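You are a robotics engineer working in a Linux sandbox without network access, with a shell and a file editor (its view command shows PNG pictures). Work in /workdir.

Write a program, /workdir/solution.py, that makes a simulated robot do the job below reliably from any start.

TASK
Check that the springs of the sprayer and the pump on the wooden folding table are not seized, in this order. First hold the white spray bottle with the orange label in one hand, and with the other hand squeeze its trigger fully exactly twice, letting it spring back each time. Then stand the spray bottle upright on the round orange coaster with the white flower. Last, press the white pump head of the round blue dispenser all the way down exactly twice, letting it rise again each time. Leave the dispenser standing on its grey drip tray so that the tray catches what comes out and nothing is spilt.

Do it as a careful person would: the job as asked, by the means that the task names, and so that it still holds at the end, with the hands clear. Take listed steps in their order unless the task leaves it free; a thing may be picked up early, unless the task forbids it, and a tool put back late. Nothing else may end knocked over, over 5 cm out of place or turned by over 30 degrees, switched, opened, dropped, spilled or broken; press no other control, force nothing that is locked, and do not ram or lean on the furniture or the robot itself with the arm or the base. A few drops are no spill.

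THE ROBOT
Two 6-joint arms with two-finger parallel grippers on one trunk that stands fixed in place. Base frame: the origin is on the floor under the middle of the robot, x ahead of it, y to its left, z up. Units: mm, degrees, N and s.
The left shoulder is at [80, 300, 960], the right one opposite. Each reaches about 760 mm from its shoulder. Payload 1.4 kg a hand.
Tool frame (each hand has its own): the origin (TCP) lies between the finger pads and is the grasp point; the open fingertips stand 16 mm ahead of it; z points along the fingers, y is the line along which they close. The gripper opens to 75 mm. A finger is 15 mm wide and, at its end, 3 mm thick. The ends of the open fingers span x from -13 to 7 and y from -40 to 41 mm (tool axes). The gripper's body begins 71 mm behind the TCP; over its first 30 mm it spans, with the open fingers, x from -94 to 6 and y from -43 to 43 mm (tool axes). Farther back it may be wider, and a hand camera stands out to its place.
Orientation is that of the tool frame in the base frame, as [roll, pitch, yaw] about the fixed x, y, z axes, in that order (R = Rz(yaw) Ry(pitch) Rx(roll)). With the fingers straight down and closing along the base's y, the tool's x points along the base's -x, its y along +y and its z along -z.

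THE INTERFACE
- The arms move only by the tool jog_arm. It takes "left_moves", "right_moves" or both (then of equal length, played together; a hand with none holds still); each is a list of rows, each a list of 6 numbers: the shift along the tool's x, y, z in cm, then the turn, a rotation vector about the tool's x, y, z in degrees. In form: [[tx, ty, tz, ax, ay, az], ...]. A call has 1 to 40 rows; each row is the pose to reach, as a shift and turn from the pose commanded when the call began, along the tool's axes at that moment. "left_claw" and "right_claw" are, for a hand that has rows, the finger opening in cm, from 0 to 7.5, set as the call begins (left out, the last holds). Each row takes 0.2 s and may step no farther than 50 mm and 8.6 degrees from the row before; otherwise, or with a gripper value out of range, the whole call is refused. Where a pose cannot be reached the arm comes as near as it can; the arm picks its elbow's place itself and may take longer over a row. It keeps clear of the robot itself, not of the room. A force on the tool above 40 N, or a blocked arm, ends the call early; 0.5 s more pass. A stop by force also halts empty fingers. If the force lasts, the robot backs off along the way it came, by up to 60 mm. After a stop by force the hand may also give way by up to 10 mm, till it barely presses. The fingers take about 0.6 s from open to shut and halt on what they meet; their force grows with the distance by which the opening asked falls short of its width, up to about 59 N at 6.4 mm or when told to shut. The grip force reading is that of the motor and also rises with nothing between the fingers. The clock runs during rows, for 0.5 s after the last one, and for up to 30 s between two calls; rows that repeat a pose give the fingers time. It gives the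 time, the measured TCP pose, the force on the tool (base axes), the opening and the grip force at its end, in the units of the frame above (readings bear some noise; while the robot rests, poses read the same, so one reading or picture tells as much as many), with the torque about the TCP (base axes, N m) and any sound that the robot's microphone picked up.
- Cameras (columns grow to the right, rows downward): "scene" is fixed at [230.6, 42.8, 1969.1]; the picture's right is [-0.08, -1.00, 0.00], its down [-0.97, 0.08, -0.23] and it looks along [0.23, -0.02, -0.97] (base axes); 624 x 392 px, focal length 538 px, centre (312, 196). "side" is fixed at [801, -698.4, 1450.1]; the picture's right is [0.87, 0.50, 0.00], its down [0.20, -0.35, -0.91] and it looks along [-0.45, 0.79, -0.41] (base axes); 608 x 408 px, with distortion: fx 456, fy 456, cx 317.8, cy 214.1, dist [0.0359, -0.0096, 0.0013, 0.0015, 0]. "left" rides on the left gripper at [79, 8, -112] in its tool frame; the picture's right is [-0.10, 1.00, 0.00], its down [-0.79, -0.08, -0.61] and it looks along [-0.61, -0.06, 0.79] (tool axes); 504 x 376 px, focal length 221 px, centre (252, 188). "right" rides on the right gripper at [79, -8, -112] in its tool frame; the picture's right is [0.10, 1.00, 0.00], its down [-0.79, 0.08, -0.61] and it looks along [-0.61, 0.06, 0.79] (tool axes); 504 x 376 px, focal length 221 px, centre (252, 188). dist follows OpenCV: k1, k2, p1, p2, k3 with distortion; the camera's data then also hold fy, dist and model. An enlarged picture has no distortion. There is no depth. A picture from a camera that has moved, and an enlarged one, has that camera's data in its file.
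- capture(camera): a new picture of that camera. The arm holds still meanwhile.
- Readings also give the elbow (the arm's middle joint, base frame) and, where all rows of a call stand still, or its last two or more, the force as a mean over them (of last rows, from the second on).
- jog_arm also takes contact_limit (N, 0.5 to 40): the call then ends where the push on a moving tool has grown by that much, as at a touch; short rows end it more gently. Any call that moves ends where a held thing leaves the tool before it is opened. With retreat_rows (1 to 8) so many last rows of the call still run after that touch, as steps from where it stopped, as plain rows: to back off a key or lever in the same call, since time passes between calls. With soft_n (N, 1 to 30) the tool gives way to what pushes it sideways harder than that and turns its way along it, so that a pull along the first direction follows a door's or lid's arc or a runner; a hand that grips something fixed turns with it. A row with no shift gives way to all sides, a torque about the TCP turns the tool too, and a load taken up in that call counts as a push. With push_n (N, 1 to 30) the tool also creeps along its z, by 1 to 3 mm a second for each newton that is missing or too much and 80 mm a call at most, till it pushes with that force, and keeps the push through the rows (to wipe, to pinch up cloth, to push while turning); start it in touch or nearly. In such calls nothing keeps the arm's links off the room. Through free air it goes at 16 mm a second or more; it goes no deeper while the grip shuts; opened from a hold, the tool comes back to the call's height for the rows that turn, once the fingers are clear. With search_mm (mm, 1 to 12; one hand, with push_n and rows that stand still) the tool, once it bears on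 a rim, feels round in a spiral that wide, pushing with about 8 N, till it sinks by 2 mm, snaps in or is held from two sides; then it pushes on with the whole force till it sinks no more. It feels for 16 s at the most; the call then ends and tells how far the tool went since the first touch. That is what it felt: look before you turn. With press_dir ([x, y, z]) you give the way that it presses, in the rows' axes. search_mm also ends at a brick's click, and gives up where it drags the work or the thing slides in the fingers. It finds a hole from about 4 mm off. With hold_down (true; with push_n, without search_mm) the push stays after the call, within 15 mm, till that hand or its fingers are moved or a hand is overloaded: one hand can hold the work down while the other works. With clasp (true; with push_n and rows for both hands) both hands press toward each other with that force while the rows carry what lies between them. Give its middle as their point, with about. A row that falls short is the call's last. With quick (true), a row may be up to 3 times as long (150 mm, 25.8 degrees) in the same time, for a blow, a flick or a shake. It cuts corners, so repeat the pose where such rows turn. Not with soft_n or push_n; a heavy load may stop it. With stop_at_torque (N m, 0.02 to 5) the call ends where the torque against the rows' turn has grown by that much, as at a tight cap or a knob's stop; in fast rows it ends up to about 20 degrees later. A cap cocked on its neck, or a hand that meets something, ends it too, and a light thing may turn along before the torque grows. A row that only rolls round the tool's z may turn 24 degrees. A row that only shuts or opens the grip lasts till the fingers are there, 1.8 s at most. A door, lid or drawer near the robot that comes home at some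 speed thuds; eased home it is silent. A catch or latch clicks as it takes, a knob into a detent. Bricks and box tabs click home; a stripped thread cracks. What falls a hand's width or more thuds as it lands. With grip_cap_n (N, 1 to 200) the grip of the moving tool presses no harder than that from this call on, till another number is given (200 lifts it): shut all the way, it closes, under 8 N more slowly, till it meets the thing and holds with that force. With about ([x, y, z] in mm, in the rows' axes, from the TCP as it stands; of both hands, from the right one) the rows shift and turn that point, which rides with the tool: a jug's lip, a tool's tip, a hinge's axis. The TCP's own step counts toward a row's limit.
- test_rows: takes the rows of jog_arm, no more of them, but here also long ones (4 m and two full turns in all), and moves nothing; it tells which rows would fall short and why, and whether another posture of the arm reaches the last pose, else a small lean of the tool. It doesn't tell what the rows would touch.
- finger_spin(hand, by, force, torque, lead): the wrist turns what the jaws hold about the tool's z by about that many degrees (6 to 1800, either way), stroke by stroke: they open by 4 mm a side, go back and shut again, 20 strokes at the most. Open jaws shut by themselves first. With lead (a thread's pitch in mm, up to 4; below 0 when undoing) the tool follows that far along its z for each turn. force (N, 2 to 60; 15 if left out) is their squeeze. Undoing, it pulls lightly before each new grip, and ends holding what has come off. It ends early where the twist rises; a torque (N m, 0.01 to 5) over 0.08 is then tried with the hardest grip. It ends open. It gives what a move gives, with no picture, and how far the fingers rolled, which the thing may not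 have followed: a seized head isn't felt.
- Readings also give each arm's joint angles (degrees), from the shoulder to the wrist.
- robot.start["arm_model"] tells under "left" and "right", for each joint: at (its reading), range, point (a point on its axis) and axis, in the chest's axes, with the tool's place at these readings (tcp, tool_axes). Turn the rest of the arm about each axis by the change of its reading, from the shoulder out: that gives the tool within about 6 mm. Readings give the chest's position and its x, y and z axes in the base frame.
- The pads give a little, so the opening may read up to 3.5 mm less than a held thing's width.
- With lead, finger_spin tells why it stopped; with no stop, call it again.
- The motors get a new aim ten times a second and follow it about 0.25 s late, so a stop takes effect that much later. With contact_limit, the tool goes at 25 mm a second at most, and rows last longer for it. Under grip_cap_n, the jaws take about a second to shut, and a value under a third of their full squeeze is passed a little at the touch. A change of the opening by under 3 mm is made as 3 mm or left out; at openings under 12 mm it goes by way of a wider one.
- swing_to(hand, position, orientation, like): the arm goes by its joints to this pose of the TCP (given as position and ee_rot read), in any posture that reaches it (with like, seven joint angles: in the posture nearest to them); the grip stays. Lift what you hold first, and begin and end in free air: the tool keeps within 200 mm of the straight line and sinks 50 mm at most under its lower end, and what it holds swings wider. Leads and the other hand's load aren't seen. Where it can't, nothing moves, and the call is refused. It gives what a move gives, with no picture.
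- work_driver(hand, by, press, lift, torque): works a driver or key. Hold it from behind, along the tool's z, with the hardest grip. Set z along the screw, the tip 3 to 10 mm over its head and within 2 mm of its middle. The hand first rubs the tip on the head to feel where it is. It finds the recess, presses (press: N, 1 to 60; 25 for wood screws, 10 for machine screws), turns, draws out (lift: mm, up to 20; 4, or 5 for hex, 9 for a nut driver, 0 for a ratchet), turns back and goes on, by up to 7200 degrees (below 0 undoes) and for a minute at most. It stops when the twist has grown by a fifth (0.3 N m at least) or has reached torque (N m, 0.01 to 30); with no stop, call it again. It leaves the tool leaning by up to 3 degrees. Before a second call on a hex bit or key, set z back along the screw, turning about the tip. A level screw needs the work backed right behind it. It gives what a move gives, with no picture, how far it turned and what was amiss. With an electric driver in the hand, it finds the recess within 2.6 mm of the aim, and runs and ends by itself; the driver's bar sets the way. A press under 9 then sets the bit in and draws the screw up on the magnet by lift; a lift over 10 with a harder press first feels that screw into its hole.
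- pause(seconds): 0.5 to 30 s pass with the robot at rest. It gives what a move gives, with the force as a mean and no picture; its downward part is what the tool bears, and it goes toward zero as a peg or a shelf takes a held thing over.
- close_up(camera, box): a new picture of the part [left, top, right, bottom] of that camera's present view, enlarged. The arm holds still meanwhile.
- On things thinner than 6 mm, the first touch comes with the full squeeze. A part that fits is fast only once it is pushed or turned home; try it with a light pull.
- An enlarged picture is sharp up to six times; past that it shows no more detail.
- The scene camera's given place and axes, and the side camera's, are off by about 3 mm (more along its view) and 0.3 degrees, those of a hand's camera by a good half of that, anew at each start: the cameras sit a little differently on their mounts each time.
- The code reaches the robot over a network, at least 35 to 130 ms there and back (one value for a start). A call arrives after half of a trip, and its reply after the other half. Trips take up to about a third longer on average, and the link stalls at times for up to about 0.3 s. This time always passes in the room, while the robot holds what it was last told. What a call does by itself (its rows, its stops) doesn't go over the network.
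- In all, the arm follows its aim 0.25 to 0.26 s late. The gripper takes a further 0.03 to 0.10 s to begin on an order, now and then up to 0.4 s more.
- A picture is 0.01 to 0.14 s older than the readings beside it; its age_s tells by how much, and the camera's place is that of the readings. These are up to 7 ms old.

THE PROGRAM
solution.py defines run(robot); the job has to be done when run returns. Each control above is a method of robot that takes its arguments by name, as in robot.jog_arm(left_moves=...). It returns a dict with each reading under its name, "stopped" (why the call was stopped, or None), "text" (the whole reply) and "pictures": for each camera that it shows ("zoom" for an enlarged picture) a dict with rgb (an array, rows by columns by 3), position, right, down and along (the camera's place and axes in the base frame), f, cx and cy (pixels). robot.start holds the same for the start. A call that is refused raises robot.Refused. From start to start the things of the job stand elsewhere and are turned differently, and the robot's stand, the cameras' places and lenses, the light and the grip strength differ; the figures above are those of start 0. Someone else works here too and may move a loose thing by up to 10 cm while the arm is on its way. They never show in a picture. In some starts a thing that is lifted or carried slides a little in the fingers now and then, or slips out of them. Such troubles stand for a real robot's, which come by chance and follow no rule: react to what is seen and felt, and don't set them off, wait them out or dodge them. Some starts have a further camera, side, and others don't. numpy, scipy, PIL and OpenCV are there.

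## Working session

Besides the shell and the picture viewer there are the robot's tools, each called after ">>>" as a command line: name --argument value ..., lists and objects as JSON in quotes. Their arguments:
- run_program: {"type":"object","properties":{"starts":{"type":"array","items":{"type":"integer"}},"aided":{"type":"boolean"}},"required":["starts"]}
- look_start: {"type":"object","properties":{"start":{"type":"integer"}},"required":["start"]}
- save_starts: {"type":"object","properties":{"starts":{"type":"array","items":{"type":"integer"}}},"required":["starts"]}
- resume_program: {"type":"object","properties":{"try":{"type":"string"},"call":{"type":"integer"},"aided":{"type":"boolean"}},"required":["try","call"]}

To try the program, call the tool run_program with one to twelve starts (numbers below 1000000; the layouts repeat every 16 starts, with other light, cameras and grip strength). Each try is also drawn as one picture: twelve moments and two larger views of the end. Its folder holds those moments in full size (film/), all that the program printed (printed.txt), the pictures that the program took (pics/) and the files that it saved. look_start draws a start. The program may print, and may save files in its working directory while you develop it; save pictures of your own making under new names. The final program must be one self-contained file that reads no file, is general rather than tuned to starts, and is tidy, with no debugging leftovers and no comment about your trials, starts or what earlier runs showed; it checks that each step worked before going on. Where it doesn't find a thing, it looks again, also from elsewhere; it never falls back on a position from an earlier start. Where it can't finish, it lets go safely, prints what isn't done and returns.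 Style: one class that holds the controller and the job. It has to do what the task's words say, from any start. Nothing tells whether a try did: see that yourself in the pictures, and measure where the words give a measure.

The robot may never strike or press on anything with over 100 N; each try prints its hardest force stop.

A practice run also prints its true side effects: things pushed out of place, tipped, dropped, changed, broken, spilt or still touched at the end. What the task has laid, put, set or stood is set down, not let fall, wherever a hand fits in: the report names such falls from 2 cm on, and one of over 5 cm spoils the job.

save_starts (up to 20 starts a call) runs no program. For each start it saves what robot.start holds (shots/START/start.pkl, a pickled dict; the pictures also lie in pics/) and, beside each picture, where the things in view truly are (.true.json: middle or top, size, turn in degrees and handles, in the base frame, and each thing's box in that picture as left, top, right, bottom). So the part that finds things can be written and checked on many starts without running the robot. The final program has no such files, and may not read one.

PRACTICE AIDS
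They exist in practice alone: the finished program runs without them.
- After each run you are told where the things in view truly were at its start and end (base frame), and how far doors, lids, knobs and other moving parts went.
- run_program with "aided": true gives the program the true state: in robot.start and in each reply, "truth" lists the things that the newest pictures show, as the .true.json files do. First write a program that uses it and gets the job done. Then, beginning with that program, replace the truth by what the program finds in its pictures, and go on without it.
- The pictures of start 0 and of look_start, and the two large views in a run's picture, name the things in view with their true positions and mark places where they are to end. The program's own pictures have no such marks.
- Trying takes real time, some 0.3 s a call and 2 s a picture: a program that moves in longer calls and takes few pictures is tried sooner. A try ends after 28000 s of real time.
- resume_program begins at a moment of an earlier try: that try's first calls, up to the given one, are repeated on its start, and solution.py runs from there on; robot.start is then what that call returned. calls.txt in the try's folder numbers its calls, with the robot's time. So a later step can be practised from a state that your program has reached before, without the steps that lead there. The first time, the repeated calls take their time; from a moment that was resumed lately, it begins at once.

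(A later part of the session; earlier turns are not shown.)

View /workdir/pics/a.png

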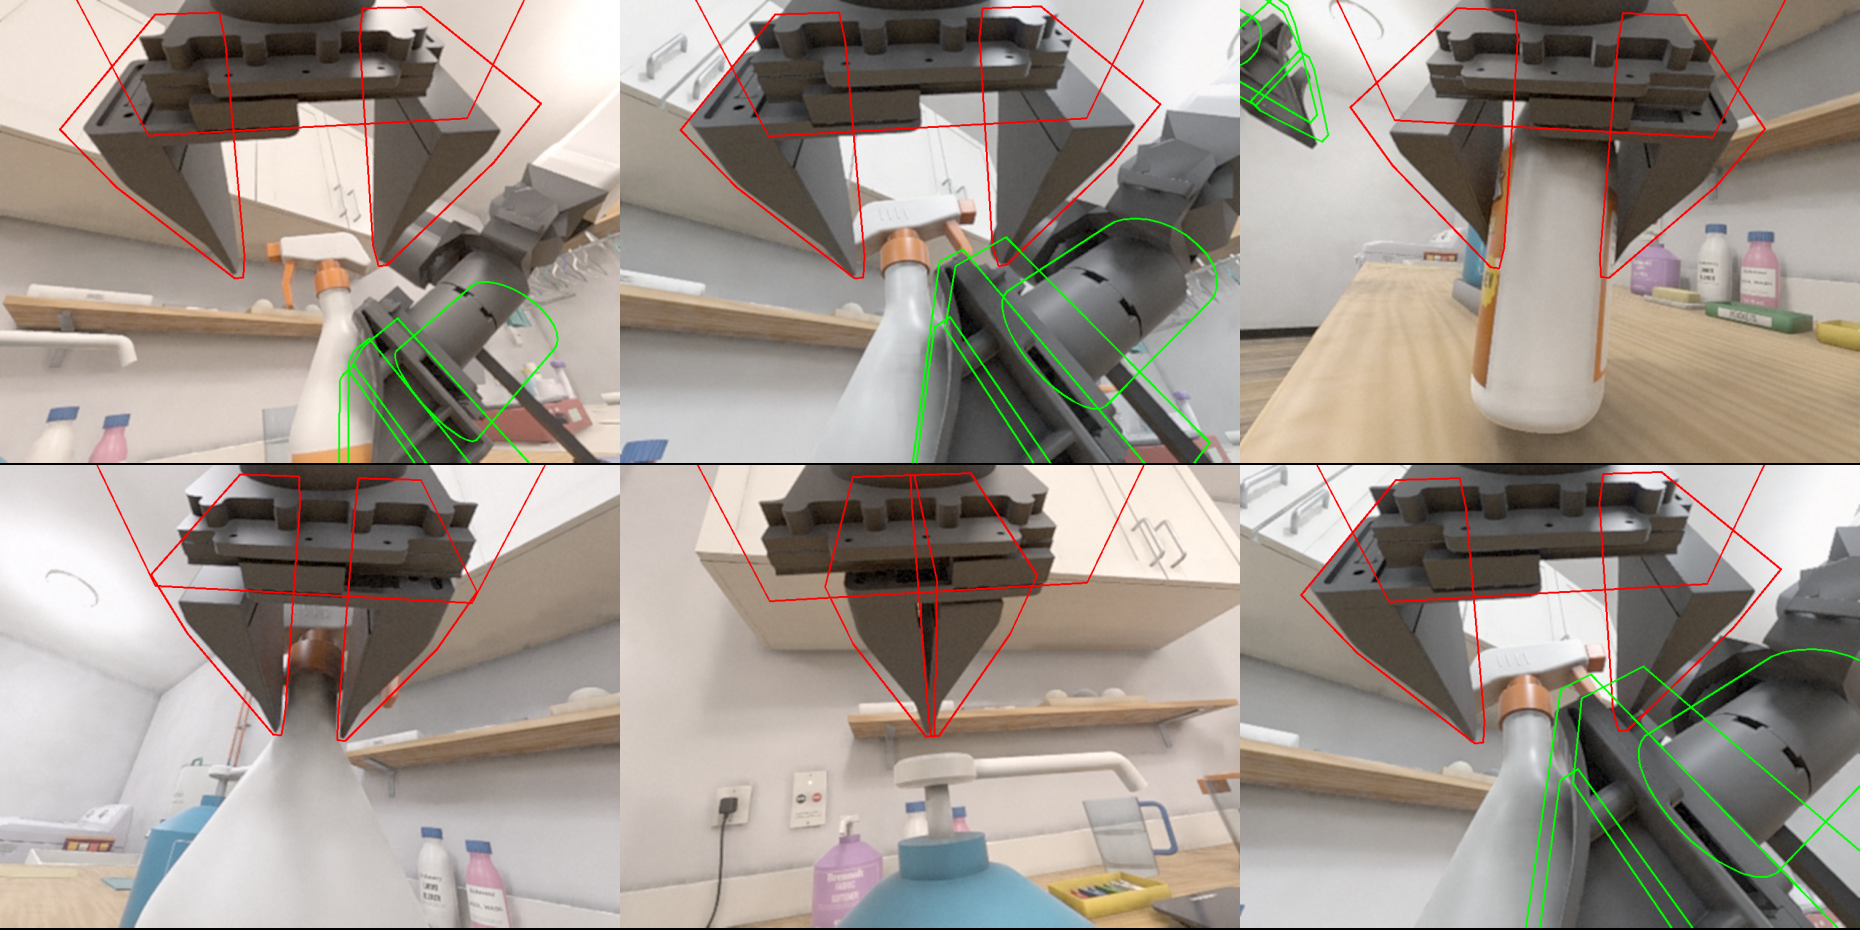

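```bash
cd /workdir && cat mk.sh && wc -l src/*.py && cat src/a_vision.py
```

```text
#!/bin/sh
cd /workdir
if [ "$1" = final ]; then cat src/a_vision.py src/b_job.py > solution.py; else cat src/a_vision.py src/b_job.py src/z_dev.py > solution.py; fi
cat src/a_vision.py src/b_job.py > core.py
python -c "import core"
  356 src/a_vision.py
  501 src/b_job.py
   61 src/z_dev.py
  918 total
"""Works the trigger of the spray bottle twice, stands the bottle on the coaster
and presses the pump of the dispenser twice.

Things are found by fitting the outlines of solid models to the pictures. The fixed
cameras tell where they stand; the hand cameras correct the arms on the way there.
A pose is a pair (position in mm, rotation matrix); angles are in degrees.
"""
import cv2
import numpy as np
from scipy.spatial import ConvexHull
from scipy.spatial.transform import Rotation

TABLE = 880.0
UP = np.array([0.0, 0.0, 1.0])
WHITE, ORANGE, BLUE, EDGE = range(4)


# ---------------------------------------------------------------- geometry

def unit(v):
    return v / (np.linalg.norm(v, axis=-1, keepdims=True) + 1e-9)


def ramp(value, low, high):
    return np.clip((value - low) / (high - low), 0, 1)


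def wrap(angle):
    return (angle + 180) % 360 - 180


def turn(vector):
    return Rotation.from_rotvec(vector, degrees=True).as_matrix()


def turn_of(matrix):
    return Rotation.from_matrix(matrix).as_rotvec(degrees=True)


def heading_of(direction):
    return np.degrees(np.arctan2(direction[1], direction[0]))


def level(heading):
    return turn(heading * UP)[:, 0]


def pointing(heading, tilt):
    """Tool axes with the fingers along the heading, tilted down, closing level."""
    return turn(heading * UP) @ turn([0, 90 + tilt, 0])


def chain(a, b):
    return a[0] + a[1] @ b[0], a[1] @ b[1]


def invert(pose):
    return -pose[1].T @ pose[0], pose[1].T


def shifted(pose, by):
    return pose[0] + by, pose[1]


def placed(pose, points):
    return np.asarray(points) @ np.swapaxes(pose[1], -1, -2) + pose[0]


def between(a, b, part):
    return a[0] + part * (b[0] - a[0]), turn(part * turn_of(b[1] @ a[1].T)) @ a[1]


def gap(a, b):
    """Distance and angle between two poses."""
    return np.linalg.norm(a[0] - b[0]), np.linalg.norm(turn_of(a[1].T @ b[1]))


def lean_of(pose):
    return np.degrees(np.arccos(np.clip(pose[1][2, 2], -1, 1)))


# ---------------------------------------------------------------- models of the things

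def lathe(*rings):
    """Points of rings (height, radius) or (height, half length, half width, squareness)."""
    a = np.linspace(0, 2 * np.pi, 32, endpoint=False)
    points = []
    for z, rx, *oval in rings:
        ry, e = oval or (rx, 2)
        k = (abs(np.cos(a)) ** e + abs(np.sin(a)) ** e) ** (-1 / e)
        points.append(np.c_[rx * k * np.cos(a), ry * k * np.sin(a), np.full(len(a), z)])
    return np.vstack(points)


def slab(half, bevel, *corners):
    """Points of a bevelled plate with these (x, z) corners."""
    corners = np.array(corners, float)
    sides = unit(np.roll(corners, -1, 0) - corners)
    inner = corners + bevel * unit(sides - np.roll(sides, 1, 0))
    return np.array([(x, side * y, z) for ring, y in ((corners, half - bevel), (inner, half))
                     for x, z in ring for side in (-1, 1)])


def tube(radius, a, b):
    """Points of a tube between two (x, z) places."""
    ring = lathe((0, radius)) @ turn([0, 90 - heading_of(np.subtract(b, a)), 0]).T
    return np.vstack([ring + (x, 0, z) for x, z in (a, b)])


def label(side, half, low, high):
    """Points on the border of one of the bottle's labels, and the way out of it at each."""
    def wall(x):
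        return side * 29 * (1 - abs(x / 53) ** 2.71) ** (1 / 2.71)
    border = [((x, wall(x), z), (0, 0, way)) for x in np.linspace(4 - half, half - 4, 14)
              for z, way in ((low, -1), (high, 1))]
    border += [((x, wall(x), z), (0.01 * x, wall(1.01 * x) - wall(x), 0))
               for x in (-half, half) for z in np.linspace(low + 4, high - 4, 14)]
    points, ways = np.array(border).transpose(1, 0, 2)
    return points, unit(ways)


def model(parts, marks=(), labels=()):
    """Convex parts (colour, points), telling spots (colour, point) and labels."""
    faces = [np.unique(ConvexHull(points).equations.round(5), axis=0) for _, points in parts]
    return dict(parts=parts, faces=faces, marks=marks, labels=labels)


def bottle_model():
    """The spray bottle and its trigger alone: foot at the origin, nozzle along -x."""
    rings = [(0, 48.7, 27.7, 2.71), (5, 53, 29, 2.71), (100, 53, 29, 2.71), (110, 49.5, 27, 2.71),
             (120, 44.7, 24.3, 2.5), (140, 34.3, 21, 2.3), (160, 23.6, 20.5, 2.1),
             (172, 17.1, 16.9, 2), (181, 13.8), (206.4, 13.8)]
    trigger = [(ORANGE, slab(6.8, 1, (-39.6, 247), (-31, 244), (-39.7, 217.8), (-47.1, 218.8))),
               (ORANGE, slab(6.8, 1, (-47.1, 219.8), (-39.7, 219.8), (-38.6, 199.1), (-43.9, 199.1)))]
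    parts = [(EDGE, lathe(*rings[:3])), (WHITE, lathe(*rings[2:6])), (WHITE, lathe(*rings[5:8])),
             (WHITE, lathe(*rings[7:9])), (WHITE, lathe(*rings[8:])),
             (ORANGE, lathe((206.4, 16.5), (223.8, 16.5), (225.8, 14.5))),
             (ORANGE, lathe((225.8, 11), (238, 11))),
             (WHITE, slab(12.1, 2.5, (-44.2, 246.8), (-44.2, 266), (-42.2, 268), (24, 264.3),
                          (29.3, 262), (34, 252), (17, 235), (-11, 236.7))),
             (WHITE, slab(12.1, 2.5, (33, 255), (39.9, 231), (38.4, 225.3), (34.4, 224.3), (15, 236))),
             (ORANGE, slab(7.8, 1, (-57.8, 250.1), (-57.8, 265.2), (-44.2, 265.2), (-44.2, 250.1)))]
    marks = [(WHITE, (0, 0, 130)), (WHITE, (0, 0, 262)), (ORANGE, (-48, 0, 255))]
    labels = [label(-1, 49.1, 8.3, 97.1), label(1, 45.3, 14.9, 84.5)]
    return model(parts + trigger, marks, labels), model(parts), model(trigger)


def dispenser_model():
    """The dispenser on its tray, its body and its pump head: origin on the table, spout along x."""
    body = [(BLUE, lathe((30, 55.9), (37.5, 62), (129.6, 62), (160.9, 19.9))),
            (BLUE, lathe((160.9, 19.9), (169.8, 19.9)))]
    stem = [(WHITE, lathe((169.8, 6), (194.8, 6)))]
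    head = [(WHITE, lathe((194.8, 20), (203, 20), (205, 18))), (WHITE, tube(4.8, (18, 198.9), (103.8, 197.7))),
            (WHITE, tube(4.8, (103.8, 197.7), (112.3, 182.9)))]
    marks = [(BLUE, (0, 0, 100)), (BLUE, (0, 0, 135)), (WHITE, (0, 0, 200)), (WHITE, (70, 0, 199))]
    return model(body + stem + head, marks), model(body), model(head)


BOTTLE, BOTTLE_BODY, TRIGGER = bottle_model()
DISPENSER, DISPENSER_BODY, PUMP_HEAD = dispenser_model()
COASTER = model([(ORANGE, lathe((0, 47.5), (4.5, 47.5)))],
                [(WHITE, (0, 15, 5))] + [(ORANGE, 40 * level(a) + 5 * UP) for a in range(0, 360, 90)])
THINGS = {"bottle": BOTTLE, "coaster": COASTER, "dispenser": DISPENSER}
TRIGGER_PIVOT = np.array([-33.0, 0.0, 248.0])
PUMP_TOP, PUMP_STROKE = 205.0, 18.0


def entries(shape, eye, points):
    """For each part, how far along the rays from the eye to the points they enter it."""
    found = []
    for faces in shape["faces"]:
        slope = (points - eye) @ faces[:, :3].T
        reach = -(faces[:, :3] @ eye + faces[:, 3]) / np.where(abs(slope) < 1e-9, 1e-9, slope)
        enter, leave = np.where(slope < 0, reach, 0).max(1), np.where(slope >= 0, reach, np.inf).min(1)
        found.append(np.where(enter < leave, enter, np.inf))
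    return np.array(found)


def outline(shape, pose, picture, spacing=3.0):
    """Points of the outline that the camera sees, the way outward and the colour inside."""
    eye = placed(invert(pose), picture["position"])
    pieces = []
    for index, (colour, points) in enumerate(shape["parts"]):
        ahead = unit(points.mean(0) - eye)
        across = unit(np.cross(ahead, (0.3, 0.5, 0.8)))
        rays = points - eye
        flat = rays @ np.c_[across, np.cross(ahead, across)] / np.maximum(rays @ ahead, 1)[:, None]
        rim = points[cv2.convexHull(flat.astype("f4"), returnPoints=False)[:, 0]]
        sides = np.roll(rim, -1, 0) - rim
        ways = unit(np.cross(sides, rim - eye))
        ways *= np.sign(((rim - points.mean(0)) * ways).sum(1))[:, None]
        length = np.r_[0, np.cumsum(np.linalg.norm(np.cross(sides, unit(rim - eye)), axis=1))]
        step = spacing * (1 if colour == ORANGE else 1.5)
        at = np.arange(step / 2, length[-1], step)
        i = np.searchsorted(length, at) - 1
        part = (at - length[i]) / (length[i + 1] - length[i])
        pieces.append((rim[i] + sides[i] * part[:, None], ways[i], np.full(len(i), index)))
    points, ways, owner = map(np.concatenate, zip(*pieces))
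    colours = np.array([colour for colour, _ in shape["parts"]])
    tints = np.where(colours == EDGE, WHITE, colours)
    inside, outside = entries(shape, eye, points - ways), entries(shape, eye, points + 1.5 * ways)
    contrast = (tints[outside.argmin(0)] != tints[owner]) & (outside.min(0) > 0.99)
    shown = (inside.argmin(0) == owner) & (np.isinf(outside.min(0)) | contrast)
    pieces = [(points[shown], ways[shown], colours[owner][shown])]
    for points, ways in shape["labels"]:
        rays = unit(points - eye)
        ways = ways - rays * (ways * rays).sum(1)[:, None]
        depth = (1 - entries(shape, eye, points).min(0)) * np.linalg.norm(points - eye, axis=1)
        shown = (depth < 2) & (np.linalg.norm(ways, axis=1) > 0.3)
        pieces.append((points[shown], unit(ways[shown]), np.full(shown.sum(), ORANGE)))
    points, ways, colours = map(np.concatenate, zip(*pieces))
    shown = np.ones(len(points), bool)
    for other, where in picture.get("covers", ()):
        inward = invert(where)
        rays = placed(inward, picture["position"]), placed(chain(inward, pose), points + 1.5 * ways)
        shown &= entries(other, *rays).min(0) > 1
    return points[shown], ways[shown], colours[shown]


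# ---------------------------------------------------------------- pictures

def project(picture, points):
    """Pixel places and depths of points."""
    rays = points - picture["position"]
    depth = np.maximum(rays @ picture["along"], 1.0)
    flat = np.stack([rays @ picture["right"], rays @ picture["down"]], -1) / depth[..., None]
    return picture["f"] * flat + (picture["cx"] - 0.5, picture["cy"] - 0.5), depth


def developed(picture):
    """The picture without distortion, with maps: white, orange, blue, none, log red, green, blue."""
    rgb = np.ascontiguousarray(picture["rgb"])
    if picture.get("dist") is not None:
        lens, ideal = (np.array([[picture["f"], 0, picture["cx"] - 0.5], [0, fy, picture["cy"] - 0.5],
                                 [0, 0, 1]]) for fy in (picture["fy"], picture["f"]))
        rgb = cv2.undistort(rgb, lens, np.array(picture["dist"], float), None, ideal)
    r, g, b = np.moveaxis(cv2.GaussianBlur(rgb.astype("f4"), (0, 0), 0.6) + 4, 2, 0)
    rg, gb = np.log(r / g), np.log(g / b)
    maps = [ramp(np.maximum(abs(rg + gb), 2 * abs(rg)), 0.42, 0.18) * ramp(g, 55, 105),
            ramp(rg, 0.24, 0.46) * ramp(gb, 0, 0.15) * ramp(r, 25, 40),
            ramp(-rg, 0.12, 0.4) * ramp(-gb, -0.05, 0.05) * ramp(b, 25, 40),
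            0 * r, np.log(r + 25), np.log(g + 25), np.log(b + 25)]
    camera = {key: np.array(picture[key], float)
              for key in ("position", "right", "down", "along", "f", "cx", "cy")}
    return dict(camera, rgb=rgb, maps=np.stack(maps, -1).astype("f4"))


def lookup(image, pixels):
    column, row = np.moveaxis(np.rint(pixels).astype(int), -1, 0)
    return image[row.clip(0, image.shape[0] - 1), column.clip(0, image.shape[1] - 1)]


def in_view(picture, pixels, border=3):
    size = np.array(picture["rgb"].shape[1::-1])
    return ((pixels > border) & (pixels < size - 1 - border)).all(-1)


def likeness(picture, maps, rim, places, turns, reach):
    """For many poses, how well the colours change across the outline as they should."""
    points, ways, colours = rim
    inner, outer = (lookup(maps, project(picture, placed((places[:, None], turns), points + side * ways))[0])
                    for side in (-reach, reach))
    change = inner - outer
    tint = change[:, np.arange(len(colours)), colours] * np.where(colours == WHITE, 0.5, 1)
    edge = ramp(np.linalg.norm(change[..., 4:], axis=-1), 0.03, 0.4) * np.isin(colours, (WHITE, EDGE))
    return (tint + 0.5 * edge).mean(1)


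def search(picture, shape, places, turns):
    """The likeliest poses of a thing among these places and turns, best first."""
    maps = cv2.GaussianBlur(picture["maps"], (0, 0), 1.0)
    tinted = cv2.dilate(maps[..., :3], np.ones((7, 7)))
    colours, marks = zip(*shape["marks"])
    found = []
    for rotation in turns:
        pixels = project(picture, placed((places[:, None], rotation), marks))[0]
        fitting = lookup(tinted, pixels)[:, np.arange(len(marks)), colours] > 0.5
        likely = places[(fitting & in_view(picture, pixels, 0)).all(1)]
        cells = (likely[:, :2] // 150) @ (1, 100)
        for cell in np.unique(cells):
            some = likely[cells == cell]
            rim = outline(shape, (some.mean(0), rotation), picture, 5)
            scores = likeness(picture, maps, rim, some, rotation, 4)
            found.append((scores.max(), (some[scores.argmax()], rotation)))
    return [pose for score, pose in sorted(found, key=lambda f: -f[0]) if score > 0.12]


def edges(picture, rim, pose, span):
    """Seeks an edge across the outline at each of its points."""
    points, ways, colours = rim
    each = np.arange(len(points))
    pixels, depth = project(picture, placed(pose, points))
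    normals = project(picture, placed(pose, points + ways))[0] - pixels
    size = np.maximum(1, 0.6 * np.linalg.norm(normals, axis=1))
    normals = unit(normals)
    steps = np.arange(-span - 3, span + 3.1, 0.5)
    lines = (pixels[:, None] + (size[:, None] * steps)[..., None] * normals[:, None]).astype("f4")
    rgb, tints = (cv2.remap(np.ascontiguousarray(image, "f4"), lines, None, cv2.INTER_LINEAR,
                            borderMode=cv2.BORDER_REPLICATE)
                  for image in (picture["rgb"], picture["maps"][..., :4]))

    def fall(values, *offsets):
        end = values.shape[1] - 6
        return sum(values[:, 6 - k:end - k] - values[:, 6 + k:end + k] for k in offsets) / len(offsets)

    contrast = np.linalg.norm(fall(rgb, 1, 2), axis=2) / (rgb.mean((1, 2))[:, None] + 30)
    fitting = fall(tints[each, :, colours], 3, 5).clip(0, 1) + np.choose(colours, (0.4, 0.05, 0.05, 0.8))[:, None]
    steps = steps[6:-6]
    best = (np.sqrt(contrast) * fitting * np.exp(-0.5 * (steps / span) ** 2)).argmax(1)
    peak = np.maximum(contrast - 0.7 * contrast[each, best][:, None], 0) * (abs(steps - steps[best][:, None]) <= 1.5)
    seen = in_view(picture, pixels) & (depth > 20) & (rgb[:, :6].max((1, 2)) > 55)
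    trust = seen * ramp(contrast[each, best], 0.03, 0.12) * np.minimum(fitting[each, best], 1)
    return pixels, normals, size, peak @ steps / (peak.sum(1) + 1e-9) * size, trust, seen


def freedom(turns, shifts, pose=None, frame=None):
    """Ways in which a pose may be off, about and along a frame's axes: columns of one sigma each."""
    ways = np.diag(np.r_[turns, shifts].astype(float))
    if frame is not None:
        ways = np.vstack([frame[1] @ ways[:3], frame[1] @ ways[3:]])
        ways[3:] += np.radians(np.cross(ways[:3].T, pose[0] - frame[0])).T
    return ways[:, ways.any(0)]


def fit(picture, shape, guess, ways, wide=False):
    """Fits a model: gives its pose, the share of its outline that is met, and the ways gone."""
    def pose(x):
        twist = x @ ways.T
        return guess[0] + twist[..., 3:], turn(twist[..., :3]) @ guess[1]

    count = ways.shape[1]
    x, scatter, chance = np.zeros(count), 1.5 * np.eye(count), np.random.default_rng(0)
    for _ in range(10 if wide else 0):
        rim = outline(shape, pose(x), picture, 5)
        tried = chance.multivariate_normal(x, scatter, 1000)
        places, turns = pose(tried)
        pixels, depth = project(picture, placed((places[:100, None], turns[:100]), rim[0][::8]))
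        blur = np.clip(np.median(pixels.std(0)) / 4, 1, 6)
        reach = np.clip(blur * np.median(depth) / picture["f"], 1.5, 7)
        scores = likeness(picture, cv2.GaussianBlur(picture["maps"], (0, 0), blur), rim, places, turns, reach)
        best = tried[np.argsort((tried ** 2).sum(1) / 2 - 60 * scores / max(scores.max(), 0.02))[:50]]
        x, scatter = best.mean(0), np.cov(best.T) + 0.15 * scatter
    for span in (6, 4, 3, 2, 2):
        rim = outline(shape, pose(x), picture)
        pixels, normals, size, off, trust, seen = edges(picture, rim, pose(x), span)
        slopes = np.stack([((project(picture, placed(pose(x + 0.01 * way), rim[0]))[0] - pixels) * normals).sum(1)
                           for way in np.eye(count)], 1) / 0.01
        step = np.zeros(count)
        for _ in range(5):
            rest = (off - slopes @ step) / size
            weights = trust / (1 + (3 * rest / span) ** 2) / size ** 2
            step = np.linalg.solve(slopes.T @ (weights[:, None] * slopes) + np.eye(count),
                                   slopes.T @ (weights * off) - x)
        x = x + step
    met = (trust > 0.2) & (abs(rest) < 1.3)
    return pose(x), met.sum() / max(seen.sum(), 0.4 * len(seen)), x
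```

```bash
cd /workdir && cat src/b_job.py
```

```text
# ---------------------------------------------------------------- the robot and the job

# Boxes (low corner, high corner) that hold an open hand, in its tool frame.
HAND = np.array([((-20, -46, -5), (7, 46, 16)), ((-52, -60, -40), (7, 60, -5)),
                 ((-94, -72, -100), (7, 72, -40)), ((-94, -46, -270), (7, 46, -100)),
                 ((0, -32, -145), (104, 32, -95))], float)
FINGERTIP = np.array([7.0, 0.0, 14.0])
STIFFNESS = np.radians([80, 80, 80, 10, 10, 10])  # N m for a degree of each joint
FRICTION = np.array([0.2, 0.22, 0.42, 0.42, 0.25, 0.28])  # degrees by which each joint trails
MOST_LAG = 196.0  # an arm that is farther from its command counts as blocked
EASY_JOINTS = np.array([0.0, 40.0, 90.0, -20.0, 90.0, 0.0])
HOME = {"left": (np.array([340.0, 340.0, 1120.0]), pointing(0, 20)),
        "right": (np.array([340.0, -340.0, 1120.0]), pointing(0, 20))}
OPEN = 7.5
CARRY = 18.0  # height at which the bottle travels


class Job:
    """The controller of both arms and the steps of the job."""

    def __init__(self, robot):
        self.robot = robot
        self.state = robot.start
        self.cameras = {name: developed(picture) for name, picture in robot.start["pictures"].items()}
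        self.arms = {hand: self.arm_model(hand) for hand in HOME}
        self.joints = {hand: self.read_joints(hand) for hand in HOME}
        self.command = dict(self.joints)
        self.trail = {hand: np.zeros(6) for hand in HOME}
        self.error = {hand: np.zeros(9) for hand in HOME}  # of the six joints, then of the place
        self.things = {}
        self.load = None  # the bottle's pose in the right hand
        self.squeezes = 0
        self.presses = 0

    # ------------------------------------------------------------ kinematics

    def arm_model(self, hand):
        given = self.state["arm_model"][hand]
        chest = np.array(self.state["chest position"], float), np.array(self.state["chest axes"], float).T
        real = np.linalg.norm(given["axis"], axis=1) > 0.5
        tool = np.array(given["tcp"], float), Rotation.from_matrix(np.transpose(given["tool_axes"])).as_matrix()
        return dict(real=real, at=np.array(given["at"])[real], range=np.array(given["range"])[real],
                    points=placed(chest, given["point"])[real], tool=chain(chest, tool),
                    axes=unit(np.array(given["axis"])[real] @ chest[1].T))

    def forward(self, hand, joints):
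        """The tool's pose, and its turn and shift for a degree of each joint."""
        arm = self.arms[hand]
        link, points, axes = (np.zeros(3), np.eye(3)), [], []
        for point, axis, rotation in zip(arm["points"], arm["axes"],
                                         turn(arm["axes"] * (joints - arm["at"])[:, None])):
            points.append(placed(link, point))
            axes.append(link[1] @ axis)
            link = chain(link, (point - rotation @ point, rotation))
        tool = chain(link, arm["tool"])
        return tool, np.c_[axes, np.radians(np.cross(axes, tool[0] - points))].T

    def inverse(self, hand, pose, joints, margin=1.0):
        """Joint angles for a pose, and by how much they miss it."""
        low, high = self.arms[hand]["range"].T
        weights = np.array([3.5, 3.5, 3.5, 1, 1, 1])
        for _ in range(30):
            tool, slopes = self.forward(hand, joints)
            miss = weights * np.r_[turn_of(pose[1] @ tool[1].T), pose[0] - tool[0]]
            if np.linalg.norm(miss) < 0.05:
                break
            slopes = weights[:, None] * slopes
            step = np.linalg.solve(slopes.T @ slopes + 0.01 * np.eye(6), slopes.T @ miss)
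            joints = np.clip(joints + step / max(1, abs(step).max() / 20), low + margin, high - margin)
        return joints, np.linalg.norm(miss)

    def give(self, hand, joints):
        """How far the command has to lead the soft joints to bear a newton at the fingertips."""
        tool, slopes = self.forward(hand, joints)
        levers = np.degrees(slopes[5]) + np.cross(slopes[:3].T, tool[1] @ FINGERTIP)[:, 2]
        return levers / 1000 / STIFFNESS

    def borne(self, hand):
        """The weight that the hand bears; below zero, how hard it presses down."""
        give = self.give(hand, self.joints[hand])
        return (self.command[hand] - self.joints[hand] - self.trail[hand]) @ give / (give @ give)

    def reading(self, hand):
        return (np.array(self.state[hand + "_position"], float),
                Rotation.from_euler("xyz", self.state[hand + "_ee_rot"], degrees=True).as_matrix())

    def read_joints(self, hand):
        joints = np.array(self.state[hand + "_joint angles"])[self.arms[hand]["real"]]
        return self.inverse(hand, self.reading(hand), joints, -5)[0]

    def pose(self, hand):
        """Where the hand truly is, by its readings and the errors that its camera has shown."""
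        error = self.error[hand]
        return shifted(self.forward(hand, self.joints[hand] + error[:6])[0], error[6:])

    def heading(self, hand):
        return heading_of(self.pose(hand)[1][:, 2])

    def width(self, hand):
        return self.state[hand + "_gripper_width"]

    # ------------------------------------------------------------ motion

    def jog(self, hand, commands, claw=None, **options):
        """Takes one arm's command through these joint angles; tells why it was stopped, if it was."""
        start = invert(self.forward(hand, self.command[hand])[0])
        poses = [chain(start, self.forward(hand, joints)[0]) for joints in commands]
        options[hand + "_moves"] = [np.r_[shift / 10, turn_of(rotation)].tolist() for shift, rotation in poses]
        if claw is not None:
            options[hand + "_claw"] = claw
        self.state = self.robot.jog_arm(**options)
        self.joints = {side: self.read_joints(side) for side in HOME}
        self.command[hand] = commands[-1]
        if self.state["stopped"]:
            self.command[hand], self.trail[hand] = self.joints[hand], np.zeros(6)
        return self.state["stopped"]

    def glide(self, hand, pose, speed, force):
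        """One straight move to a true pose, leading the joints by their friction and their load."""
        error, joints, start = self.error[hand], self.joints[hand], self.pose(hand)
        before = self.borne(hand)
        after = before if force is None else force
        distance, angle = gap(start, pose)
        count = int(max(distance / speed, 6 * angle / speed, abs(after - before) / 2.5)) + 1
        path, gives = [joints], [self.give(hand, joints) * before]
        for part in np.arange(1, count + 1) / count:
            goal, miss = self.inverse(hand, shifted(between(start, pose, part), -error[6:]), path[-1] + error[:6])
            if miss > 20:
                raise RuntimeError(f"the {hand} hand cannot reach where it has to go")
            path.append(goal - error[:6])
            gives.append(self.give(hand, path[-1]) * (before + part * (after - before)))
        rest = self.command[hand] - joints - gives[0]
        trail = np.clip(self.trail[hand] + 2.5 * (path[-1] - joints), -FRICTION, FRICTION)
        rest_after = trail + (rest - self.trail[hand] if force is None else 0)
        self.trail[hand] = trail
        commands = np.add(path, gives) + np.linspace(rest, rest_after, count + 1)
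        rows = []
        for a, b in zip(commands, commands[1:]):
            distance, angle = gap(self.forward(hand, a)[0], self.forward(hand, b)[0])
            rows += list(np.linspace(a, b, int(max(distance / 46, angle / 8)) + 2)[1:])
        for first in range(0, len(rows), 40):
            if self.jog(hand, rows[first:first + 40]):
                raise RuntimeError(f"the {hand} arm was stopped: {self.state['stopped']}")

    def move(self, hand, pose, within=None, speed=30.0, force=None):
        """Moves to a true pose, bearing a force if one is given, and corrects till it is within so many mm."""
        self.glide(hand, pose, speed, force)
        for _ in range(3 if within else 0):
            if gap(self.pose(hand), pose)[0] < within:
                break
            self.glide(hand, pose, speed, None)

    def fingers(self, hand, opening, **options):
        self.jog(hand, [self.command[hand]] * 5, opening, **options)
        return self.width(hand)

    # ------------------------------------------------------------ planning

    def hindrances(self, names):
        """Points on the things that a hand has to keep clear of."""
        points = [np.zeros((1, 3))]
        if "dispenser" in names:
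            wall = lathe(*[(z, 62) for z in range(30, 140, 25)], (165, 25), (PUMP_TOP, 20))
            spout = [(x, 0, PUMP_TOP) for x in range(0, 120, 10)]
            tray = [(x, y, 30) for x in range(-65, 116, 20) for y in (-60, -30, 0, 30, 60)]
            points.append(placed(self.things["dispenser"], np.vstack([wall, spout, tray])))
        if "bottle" in names:
            points += [placed(self.things["bottle"], part) for _, part in BOTTLE["parts"]]
        return np.vstack(points)

    def room(self, hand, poses, names=("dispenser",), margin=6.0):
        """The least room that the hand has on straight ways through these poses; none if out of reach."""
        points, joints, least = self.hindrances(names), EASY_JOINTS, np.inf
        steps = [poses[0]]
        for a, b in zip(poses, poses[1:]):
            distance, angle = gap(a, b)
            count = int(max(distance, 4 * angle) / 40) + 1
            steps += [between(a, b, (i + 1) / count) for i in range(count)]
        for pose in steps:
            local = placed(invert(pose), points)[:, None]
            least = min(least, np.linalg.norm(local - local.clip(HAND[:, 0], HAND[:, 1]), axis=-1).min())
            joints, miss = self.inverse(hand, pose, joints, margin)
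            if miss > 1 or least == 0:
                return 0.0
        return least

    def travel(self, hand, pose):
        """Takes an empty hand to a pose by a way that is clear."""
        start = self.pose(hand)
        high = [shifted(end, max(0, TABLE + 330 - end[0][2]) * UP) for end in (start, pose)]
        routes = [[], [HOME[hand]], high[:1], high[1:], high, [high[0], HOME[hand], high[1]]]
        rooms = [min(30, self.room(hand, [start, *stops, pose], self.things, -3)) for stops in routes]
        if max(rooms) == 0:
            raise RuntimeError(f"there is no clear way for the {hand} hand")
        for stop in (*routes[np.argmax(rooms)], pose):
            self.move(hand, stop, speed=40)

    @staticmethod
    def lane(pose, heading, tilt, *stations):
        """Hand poses at (distance back along the heading, height) from a thing's foot."""
        return [(pose[0] - back * level(heading) + height * UP, pointing(heading, tilt))
                for back, height in stations]

    def body_lane(self, pose, margin=6.0, room=20.0):
        """The way of the right hand to the bottle's body, from one of its narrow sides."""
        for tilt, height in ((30, 62), (25, 66), (20, 74)):
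            for side in (0, 180):
                heading = heading_of(pose[1][:, 0]) + side
                poses = self.lane(pose, heading, tilt, (165, height + 65), (95, height + 6), (11, height))
                if abs(wrap(heading)) < 100 and self.room("right", poses, margin=margin) > room:
                    return poses
        return None

    @staticmethod
    def trigger_lane(pose, heading):
        """The way of the left hand to where it can pinch the trigger against the collar."""
        across = max((pose[1][:, 1], -pose[1][:, 1]), key=lambda way: way @ level(heading))
        axes = np.c_[-pose[1][:, 2], np.cross(pose[1][:, 2], across), across]
        pinch = placed(pose, (-14, 0, 200))
        return [(pinch - back * across + rise * UP, axes) for back, rise in ((130, 15), (50, 0), (8, 0))]

    def strength(self, joints):
        """How hard the left hand can press down in a posture before its arm counts as blocked."""
        force, tool = 20.0, self.forward("left", joints)[0]
        for _ in range(3):
            force *= MOST_LAG / gap(tool, self.forward("left", joints - force * self.give("left", joints))[0])[0]
        return force

    def pump_lane(self, pose):
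        """The way of the left fingertips to the pump head, in a posture that can press hard."""
        spout, choices = heading_of(pose[1][:, 0]), []
        for heading in range(-70, 40, 10):
            for tilt in (8, 15, 22, 30) if abs(wrap(heading - spout)) < 115 else ():
                hands = self.lane(pose, heading, tilt, (115, PUMP_TOP + 35), (50, PUMP_TOP + 22),
                                  (0, PUMP_TOP + 12), (0, PUMP_TOP - 35))
                hands = [shifted(hand, -hand[1] @ FINGERTIP) for hand in hands]
                if self.room("left", hands, ("bottle",), 12) > 25:
                    force = self.strength(self.inverse("left", hands[-1], EASY_JOINTS)[0])
                    choices.append((min(force, 26) - 0.02 * abs(heading + 20) - 0.02 * abs(tilt - 18), hands[:3]))
        if not choices:
            raise RuntimeError("the pump cannot be reached")
        return max(choices, key=lambda choice: choice[0])[1]

    def places(self):
        """Places on the table between the bottle and the coaster, nearest first."""
        start = np.r_[self.things["bottle"][0][:2], TABLE]
        way = self.things["coaster"][0] - start
        return [start + far * unit(way) for far in np.arange(0, max(1, np.linalg.norm(way) - 105), 35)]

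    # ------------------------------------------------------------ seeing

    def picture(self, camera, points=None):
        """A new picture; with points, enlarged to show them."""
        if points is None:
            return developed(self.robot.capture(camera=camera)["pictures"][camera])
        pixels = project(self.cameras[camera], points)[0]
        size = np.array(self.cameras[camera]["rgb"].shape[1::-1])
        half = size * np.clip(((np.ptp(pixels, axis=0) / 2 + 25) / size).max(), 0.15, 0.5)
        middle = np.clip((pixels.min(0) + pixels.max(0)) / 2, half, size - half)
        box = np.rint(np.r_[middle - half, middle + half]).astype(int).tolist()
        return developed(self.robot.close_up(camera=camera, box=box)["pictures"]["zoom"])

    def corrected(self, hand, picture):
        """A hand camera's picture with the place where that camera truly is."""
        change = chain(self.pose(hand), invert(self.reading(hand)))
        axes = {key: change[1] @ picture[key] for key in ("right", "down", "along")}
        return dict(picture, position=placed(change, picture["position"]), **axes)

    def measure(self, name, guess, camera="scene"):
        """A thing's pose from a close look of a fixed camera, or None if it isn't near the guess."""
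        shape = THINGS[name]
        picture = self.picture(camera, placed(guess, np.vstack([part for _, part in shape["parts"]])))
        if name == "coaster" and "bottle" in self.things:
            picture["covers"] = [(BOTTLE, self.things["bottle"])]
        pose, met, _ = fit(picture, shape, guess, freedom((0, 0, 0 if name == "coaster" else 8), (8, 8, 0)), True)
        return pose if met > 0.55 else None

    def find(self, name):
        """Looks for a thing where it was last, then all over the table."""
        pose = self.measure(name, self.things[name]) if name in self.things else None
        if pose is None:
            grid = np.stack(np.meshgrid(np.arange(340, 900, 7.0), np.arange(-650, 500, 7.0), TABLE), -1)
            turns = [turn(a * UP) for a in range(0, 360, 360 if name == "coaster" else 15)]
            for guess in search(self.picture("scene"), THINGS[name], grid.reshape(-1, 3), turns)[:2]:
                pose = self.measure(name, guess)
                if pose is not None:
                    break
        if pose is None:
            raise RuntimeError(f"the {name} is not to be seen")
        self.things[name] = pose
        return pose

    def confirm(self, name):
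        """Makes sure that a thing still stands where it was seen."""
        known = self.things[name]
        if max(np.divide(gap(known, self.find(name)), (8, 4))) > 1:
            raise RuntimeError(f"the {name} has been moved")

    def sight(self, hand, shape, pose, wide=False, picture=None):
        """Learns where the hand truly is from how its camera sees a thing at a known pose."""
        picture, before = picture or self.picture(hand), self.error[hand]
        for scale in (1.0, 0.3) if wide else (0.3,):
            sigma = scale * np.r_[np.full(6, 2.0), np.full(3, 7.0)]
            tool, slopes = self.forward(hand, self.joints[hand] + self.error[hand][:6])
            slopes[3:] += np.radians(np.cross(slopes[:3].T, pose[0] - tool[0])).T
            ways = -np.c_[slopes, np.eye(6)[:, 3:]] * sigma
            _, met, gone = fit(self.corrected(hand, picture), shape, pose, ways, True)
            self.error[hand] = self.error[hand] + sigma * gone
        if met < 0.5:
            self.error[hand] = before
            raise RuntimeError(f"the {hand} hand does not see what it is going to")
        return self.corrected(hand, picture)

    def reach_for(self, hand, shape, pose, lane):
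        """Goes along a lane, looking at the thing before each step."""
        self.sight(hand, shape, pose, wide=True)
        self.move(hand, lane[1], 4)
        self.sight(hand, shape, pose)
        self.move(hand, lane[1], 2.5)
        self.move(hand, lane[2], 2.5, speed=15)

    def withdraw(self, hand):
        """Backs an empty hand straight away from what it was at."""
        self.move(hand, shifted(self.pose(hand), -95 * level(self.heading(hand))), speed=20)

    # ------------------------------------------------------------ the bottle

    def held(self):
        return chain(self.pose("right"), self.load)

    def carry(self, pose, within=None, speed=20.0, force=None):
        self.move("right", chain(pose, invert(self.load)), within, speed, force)

    def look_in_hand(self):
        """Sees how the bottle now sits in the right hand."""
        picture = self.picture("right")
        ways = freedom((1, 4, 1), (5, 1, 5), self.held(), self.pose("right"))
        pose, met, _ = fit(self.corrected("right", picture), BOTTLE, self.held(), ways, True)
        if met < 0.5:
            raise RuntimeError("the bottle is not in the right hand as it was")
        self.load = chain(invert(self.pose("right")), pose)
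        return picture

    def grasp(self, lane, opening, low, high):
        """Takes the bottle at the end of a lane, where it is between low and high thick, and lifts it."""
        pose = self.things["bottle"]
        self.fingers("right", opening)
        self.travel("right", lane[0])
        self.confirm("bottle")
        self.reach_for("right", BOTTLE, pose, lane)
        if not low < self.fingers("right", 0, grip_cap_n=35) < high:
            raise RuntimeError("the right hand missed the bottle")
        self.load = chain(invert(self.pose("right")), pose)
        self.sight("right", BOTTLE, pose)
        self.load = chain(invert(self.pose("right")), pose)
        self.carry(shifted(pose, CARRY * UP), 4, force=5)
        self.look_in_hand()

    def set_down(self, pose, opening):
        """Lowers the bottle, hands its weight over, lets go and backs away."""
        self.carry(pose, speed=8)
        weight = self.borne("right")
        for part in (0.65, 0.3, 0):
            place = np.r_[pose[0][:2], min(pose[0][2], self.held()[0][2])]
            self.carry((place, pose[1]), force=part * weight)
        self.things["bottle"], self.load = (np.r_[self.held()[0][:2], pose[0][2]], pose[1]), None
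        self.move("right", self.pose("right"), force=0)
        self.fingers("right", opening)
        self.withdraw("right")

    def turn_bottle(self):
        """Takes the bottle by its neck and stands it so that its body can be gripped."""
        pose = self.things["bottle"]
        heading = min((wrap(heading_of(pose[1][:, 1]) + side) for side in (0, 180)), key=lambda a: abs(a - 20))
        stations = (130, 205), (55, 194), (5, 192)
        lane = self.lane(pose, heading, 10, *stations)
        for place in self.places():
            for angle in sorted(range(-90, 91, 10), key=abs):
                goal = place, turn(angle * UP) @ pose[1]
                way_out = self.lane(goal, heading + angle, 10, *stations)[::-1]
                if self.body_lane(goal, 18, 40) and self.room("right", lane + way_out) > 20:
                    self.grasp(lane, 5.0, 20, 38)
                    self.carry(shifted(goal, CARRY * UP))
                    self.set_down(goal, 5.0)
                    self.travel("right", HOME["right"])
                    return
        raise RuntimeError("the bottle cannot be reached")

    def take_bottle(self):
        if self.body_lane(self.things["bottle"]) is None:
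            self.turn_bottle()
        lane = self.body_lane(self.find("bottle"))
        if lane is None:
            raise RuntimeError("the bottle has not turned as it should")
        self.grasp(lane, OPEN, 48, 64)

    def upright(self, place, heading):
        """The held bottle's pose, upright at a place, when the hand has this heading."""
        return place, turn((heading - self.heading("right") + heading_of(self.held()[1][:, 0])) * UP)

    def present_bottle(self):
        """Holds the bottle where the left hand can get at its trigger; gives that hand's heading."""
        for place in self.places():
            for heading in (55, 45, 65, 35, 75, 25):
                pose = self.upright(place + CARRY * UP, heading)
                if (self.room("right", [chain(pose, invert(self.load))], margin=10) > 25
                        and self.room("left", self.trigger_lane(pose, heading - 90), margin=10) > 35):
                    self.carry(pose, 4)
                    return heading - 90
        raise RuntimeError("there is no place where both hands reach the bottle")

    def trigger_pull(self, pose):
        """By how many degrees the left camera sees the trigger pulled."""
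        picture = self.sight("left", BOTTLE_BODY, pose)
        picture["covers"] = [(BOTTLE_BODY, pose)]
        pivot = chain(pose, (TRIGGER_PIVOT, np.eye(3)))
        halfway = chain(pivot, chain((np.zeros(3), turn([0, -10, 0])), (-TRIGGER_PIVOT, np.eye(3))))
        _, met, gone = fit(picture, TRIGGER, halfway, freedom((0, 10, 0), (0, 0, 0), halfway, pivot), True)
        return 10 - 10 * gone[0]

    def work_trigger(self):
        heading = self.present_bottle()
        self.look_in_hand()
        pose = self.things["bottle"] = self.held()
        lane = self.trigger_lane(pose, heading)
        self.fingers("left", OPEN)
        self.travel("left", lane[0])
        self.reach_for("left", BOTTLE, pose, lane)
        while self.squeezes < 2:
            self.trigger_pull(pose)
            self.fingers("left", 0, grip_cap_n=38)
            self.trigger_pull(pose)
            self.fingers("left", OPEN)
            self.squeezes += 1
        self.trigger_pull(pose)
        self.withdraw("left")
        self.travel("left", HOME["left"])

    def stand_bottle(self):
        coaster = self.things["coaster"]
        radial = heading_of(coaster[0] - self.arms["right"]["points"][0])
        goal = self.upright(coaster[0] + 5 * UP, radial)
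        self.carry(shifted(goal, CARRY * UP - 30 * level(radial)), 6, 25)
        picture = self.look_in_hand()
        picture["covers"] = [(BOTTLE, self.held())]
        self.sight("right", COASTER, coaster, True, picture)
        self.carry(shifted(goal, 12 * UP), 3)
        self.set_down(goal, OPEN)
        self.travel("right", HOME["right"])
        self.find("bottle")
        self.find("coaster")

    # ------------------------------------------------------------ the pump

    def pump_depth(self, pose):
        """By how many mm the left camera sees the pump head pressed down."""
        picture = self.sight("left", DISPENSER_BODY, pose)
        head, met, _ = fit(picture, PUMP_HEAD, shifted(pose, -9 * UP), freedom((0, 0, 1), (0.7, 0.7, 8)), True)
        return pose[0][2] - head[0][2]

    def work_pump(self):
        pose = self.find("dispenser")
        lane = self.pump_lane(pose)
        self.fingers("left", 0)
        self.error["left"][6:] = 0
        self.travel("left", lane[0])
        self.confirm("dispenser")
        self.reach_for("left", DISPENSER, pose, lane)
        while self.presses < 2:
            self.pump_depth(pose)
            self.move("left", lane[2], 2.5)
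            force, depth = 0, 0
            most = self.strength(self.joints["left"])
            while force < most and depth < 17.5:
                force = min(most, force + 4)
                self.move("left", shifted(lane[2], -(12 + min(18, depth + 4)) * UP), force=-force)
                depth = self.pump_depth(pose)
            self.move("left", lane[2], force=0)
            self.presses += 1
        self.pump_depth(pose)
        self.move("left", lane[0])
        self.travel("left", HOME["left"])

    # ------------------------------------------------------------ the whole job

    def run(self):
        for hand in HOME:
            self.move(hand, shifted(self.pose(hand), (-10, 0, 110)), speed=40)
            self.move(hand, HOME[hand], speed=45)
        for name in THINGS:
            self.find(name)
        self.take_bottle()
        self.work_trigger()
        self.stand_bottle()
        self.work_pump()


def run(robot):
    Job(robot).run()
```

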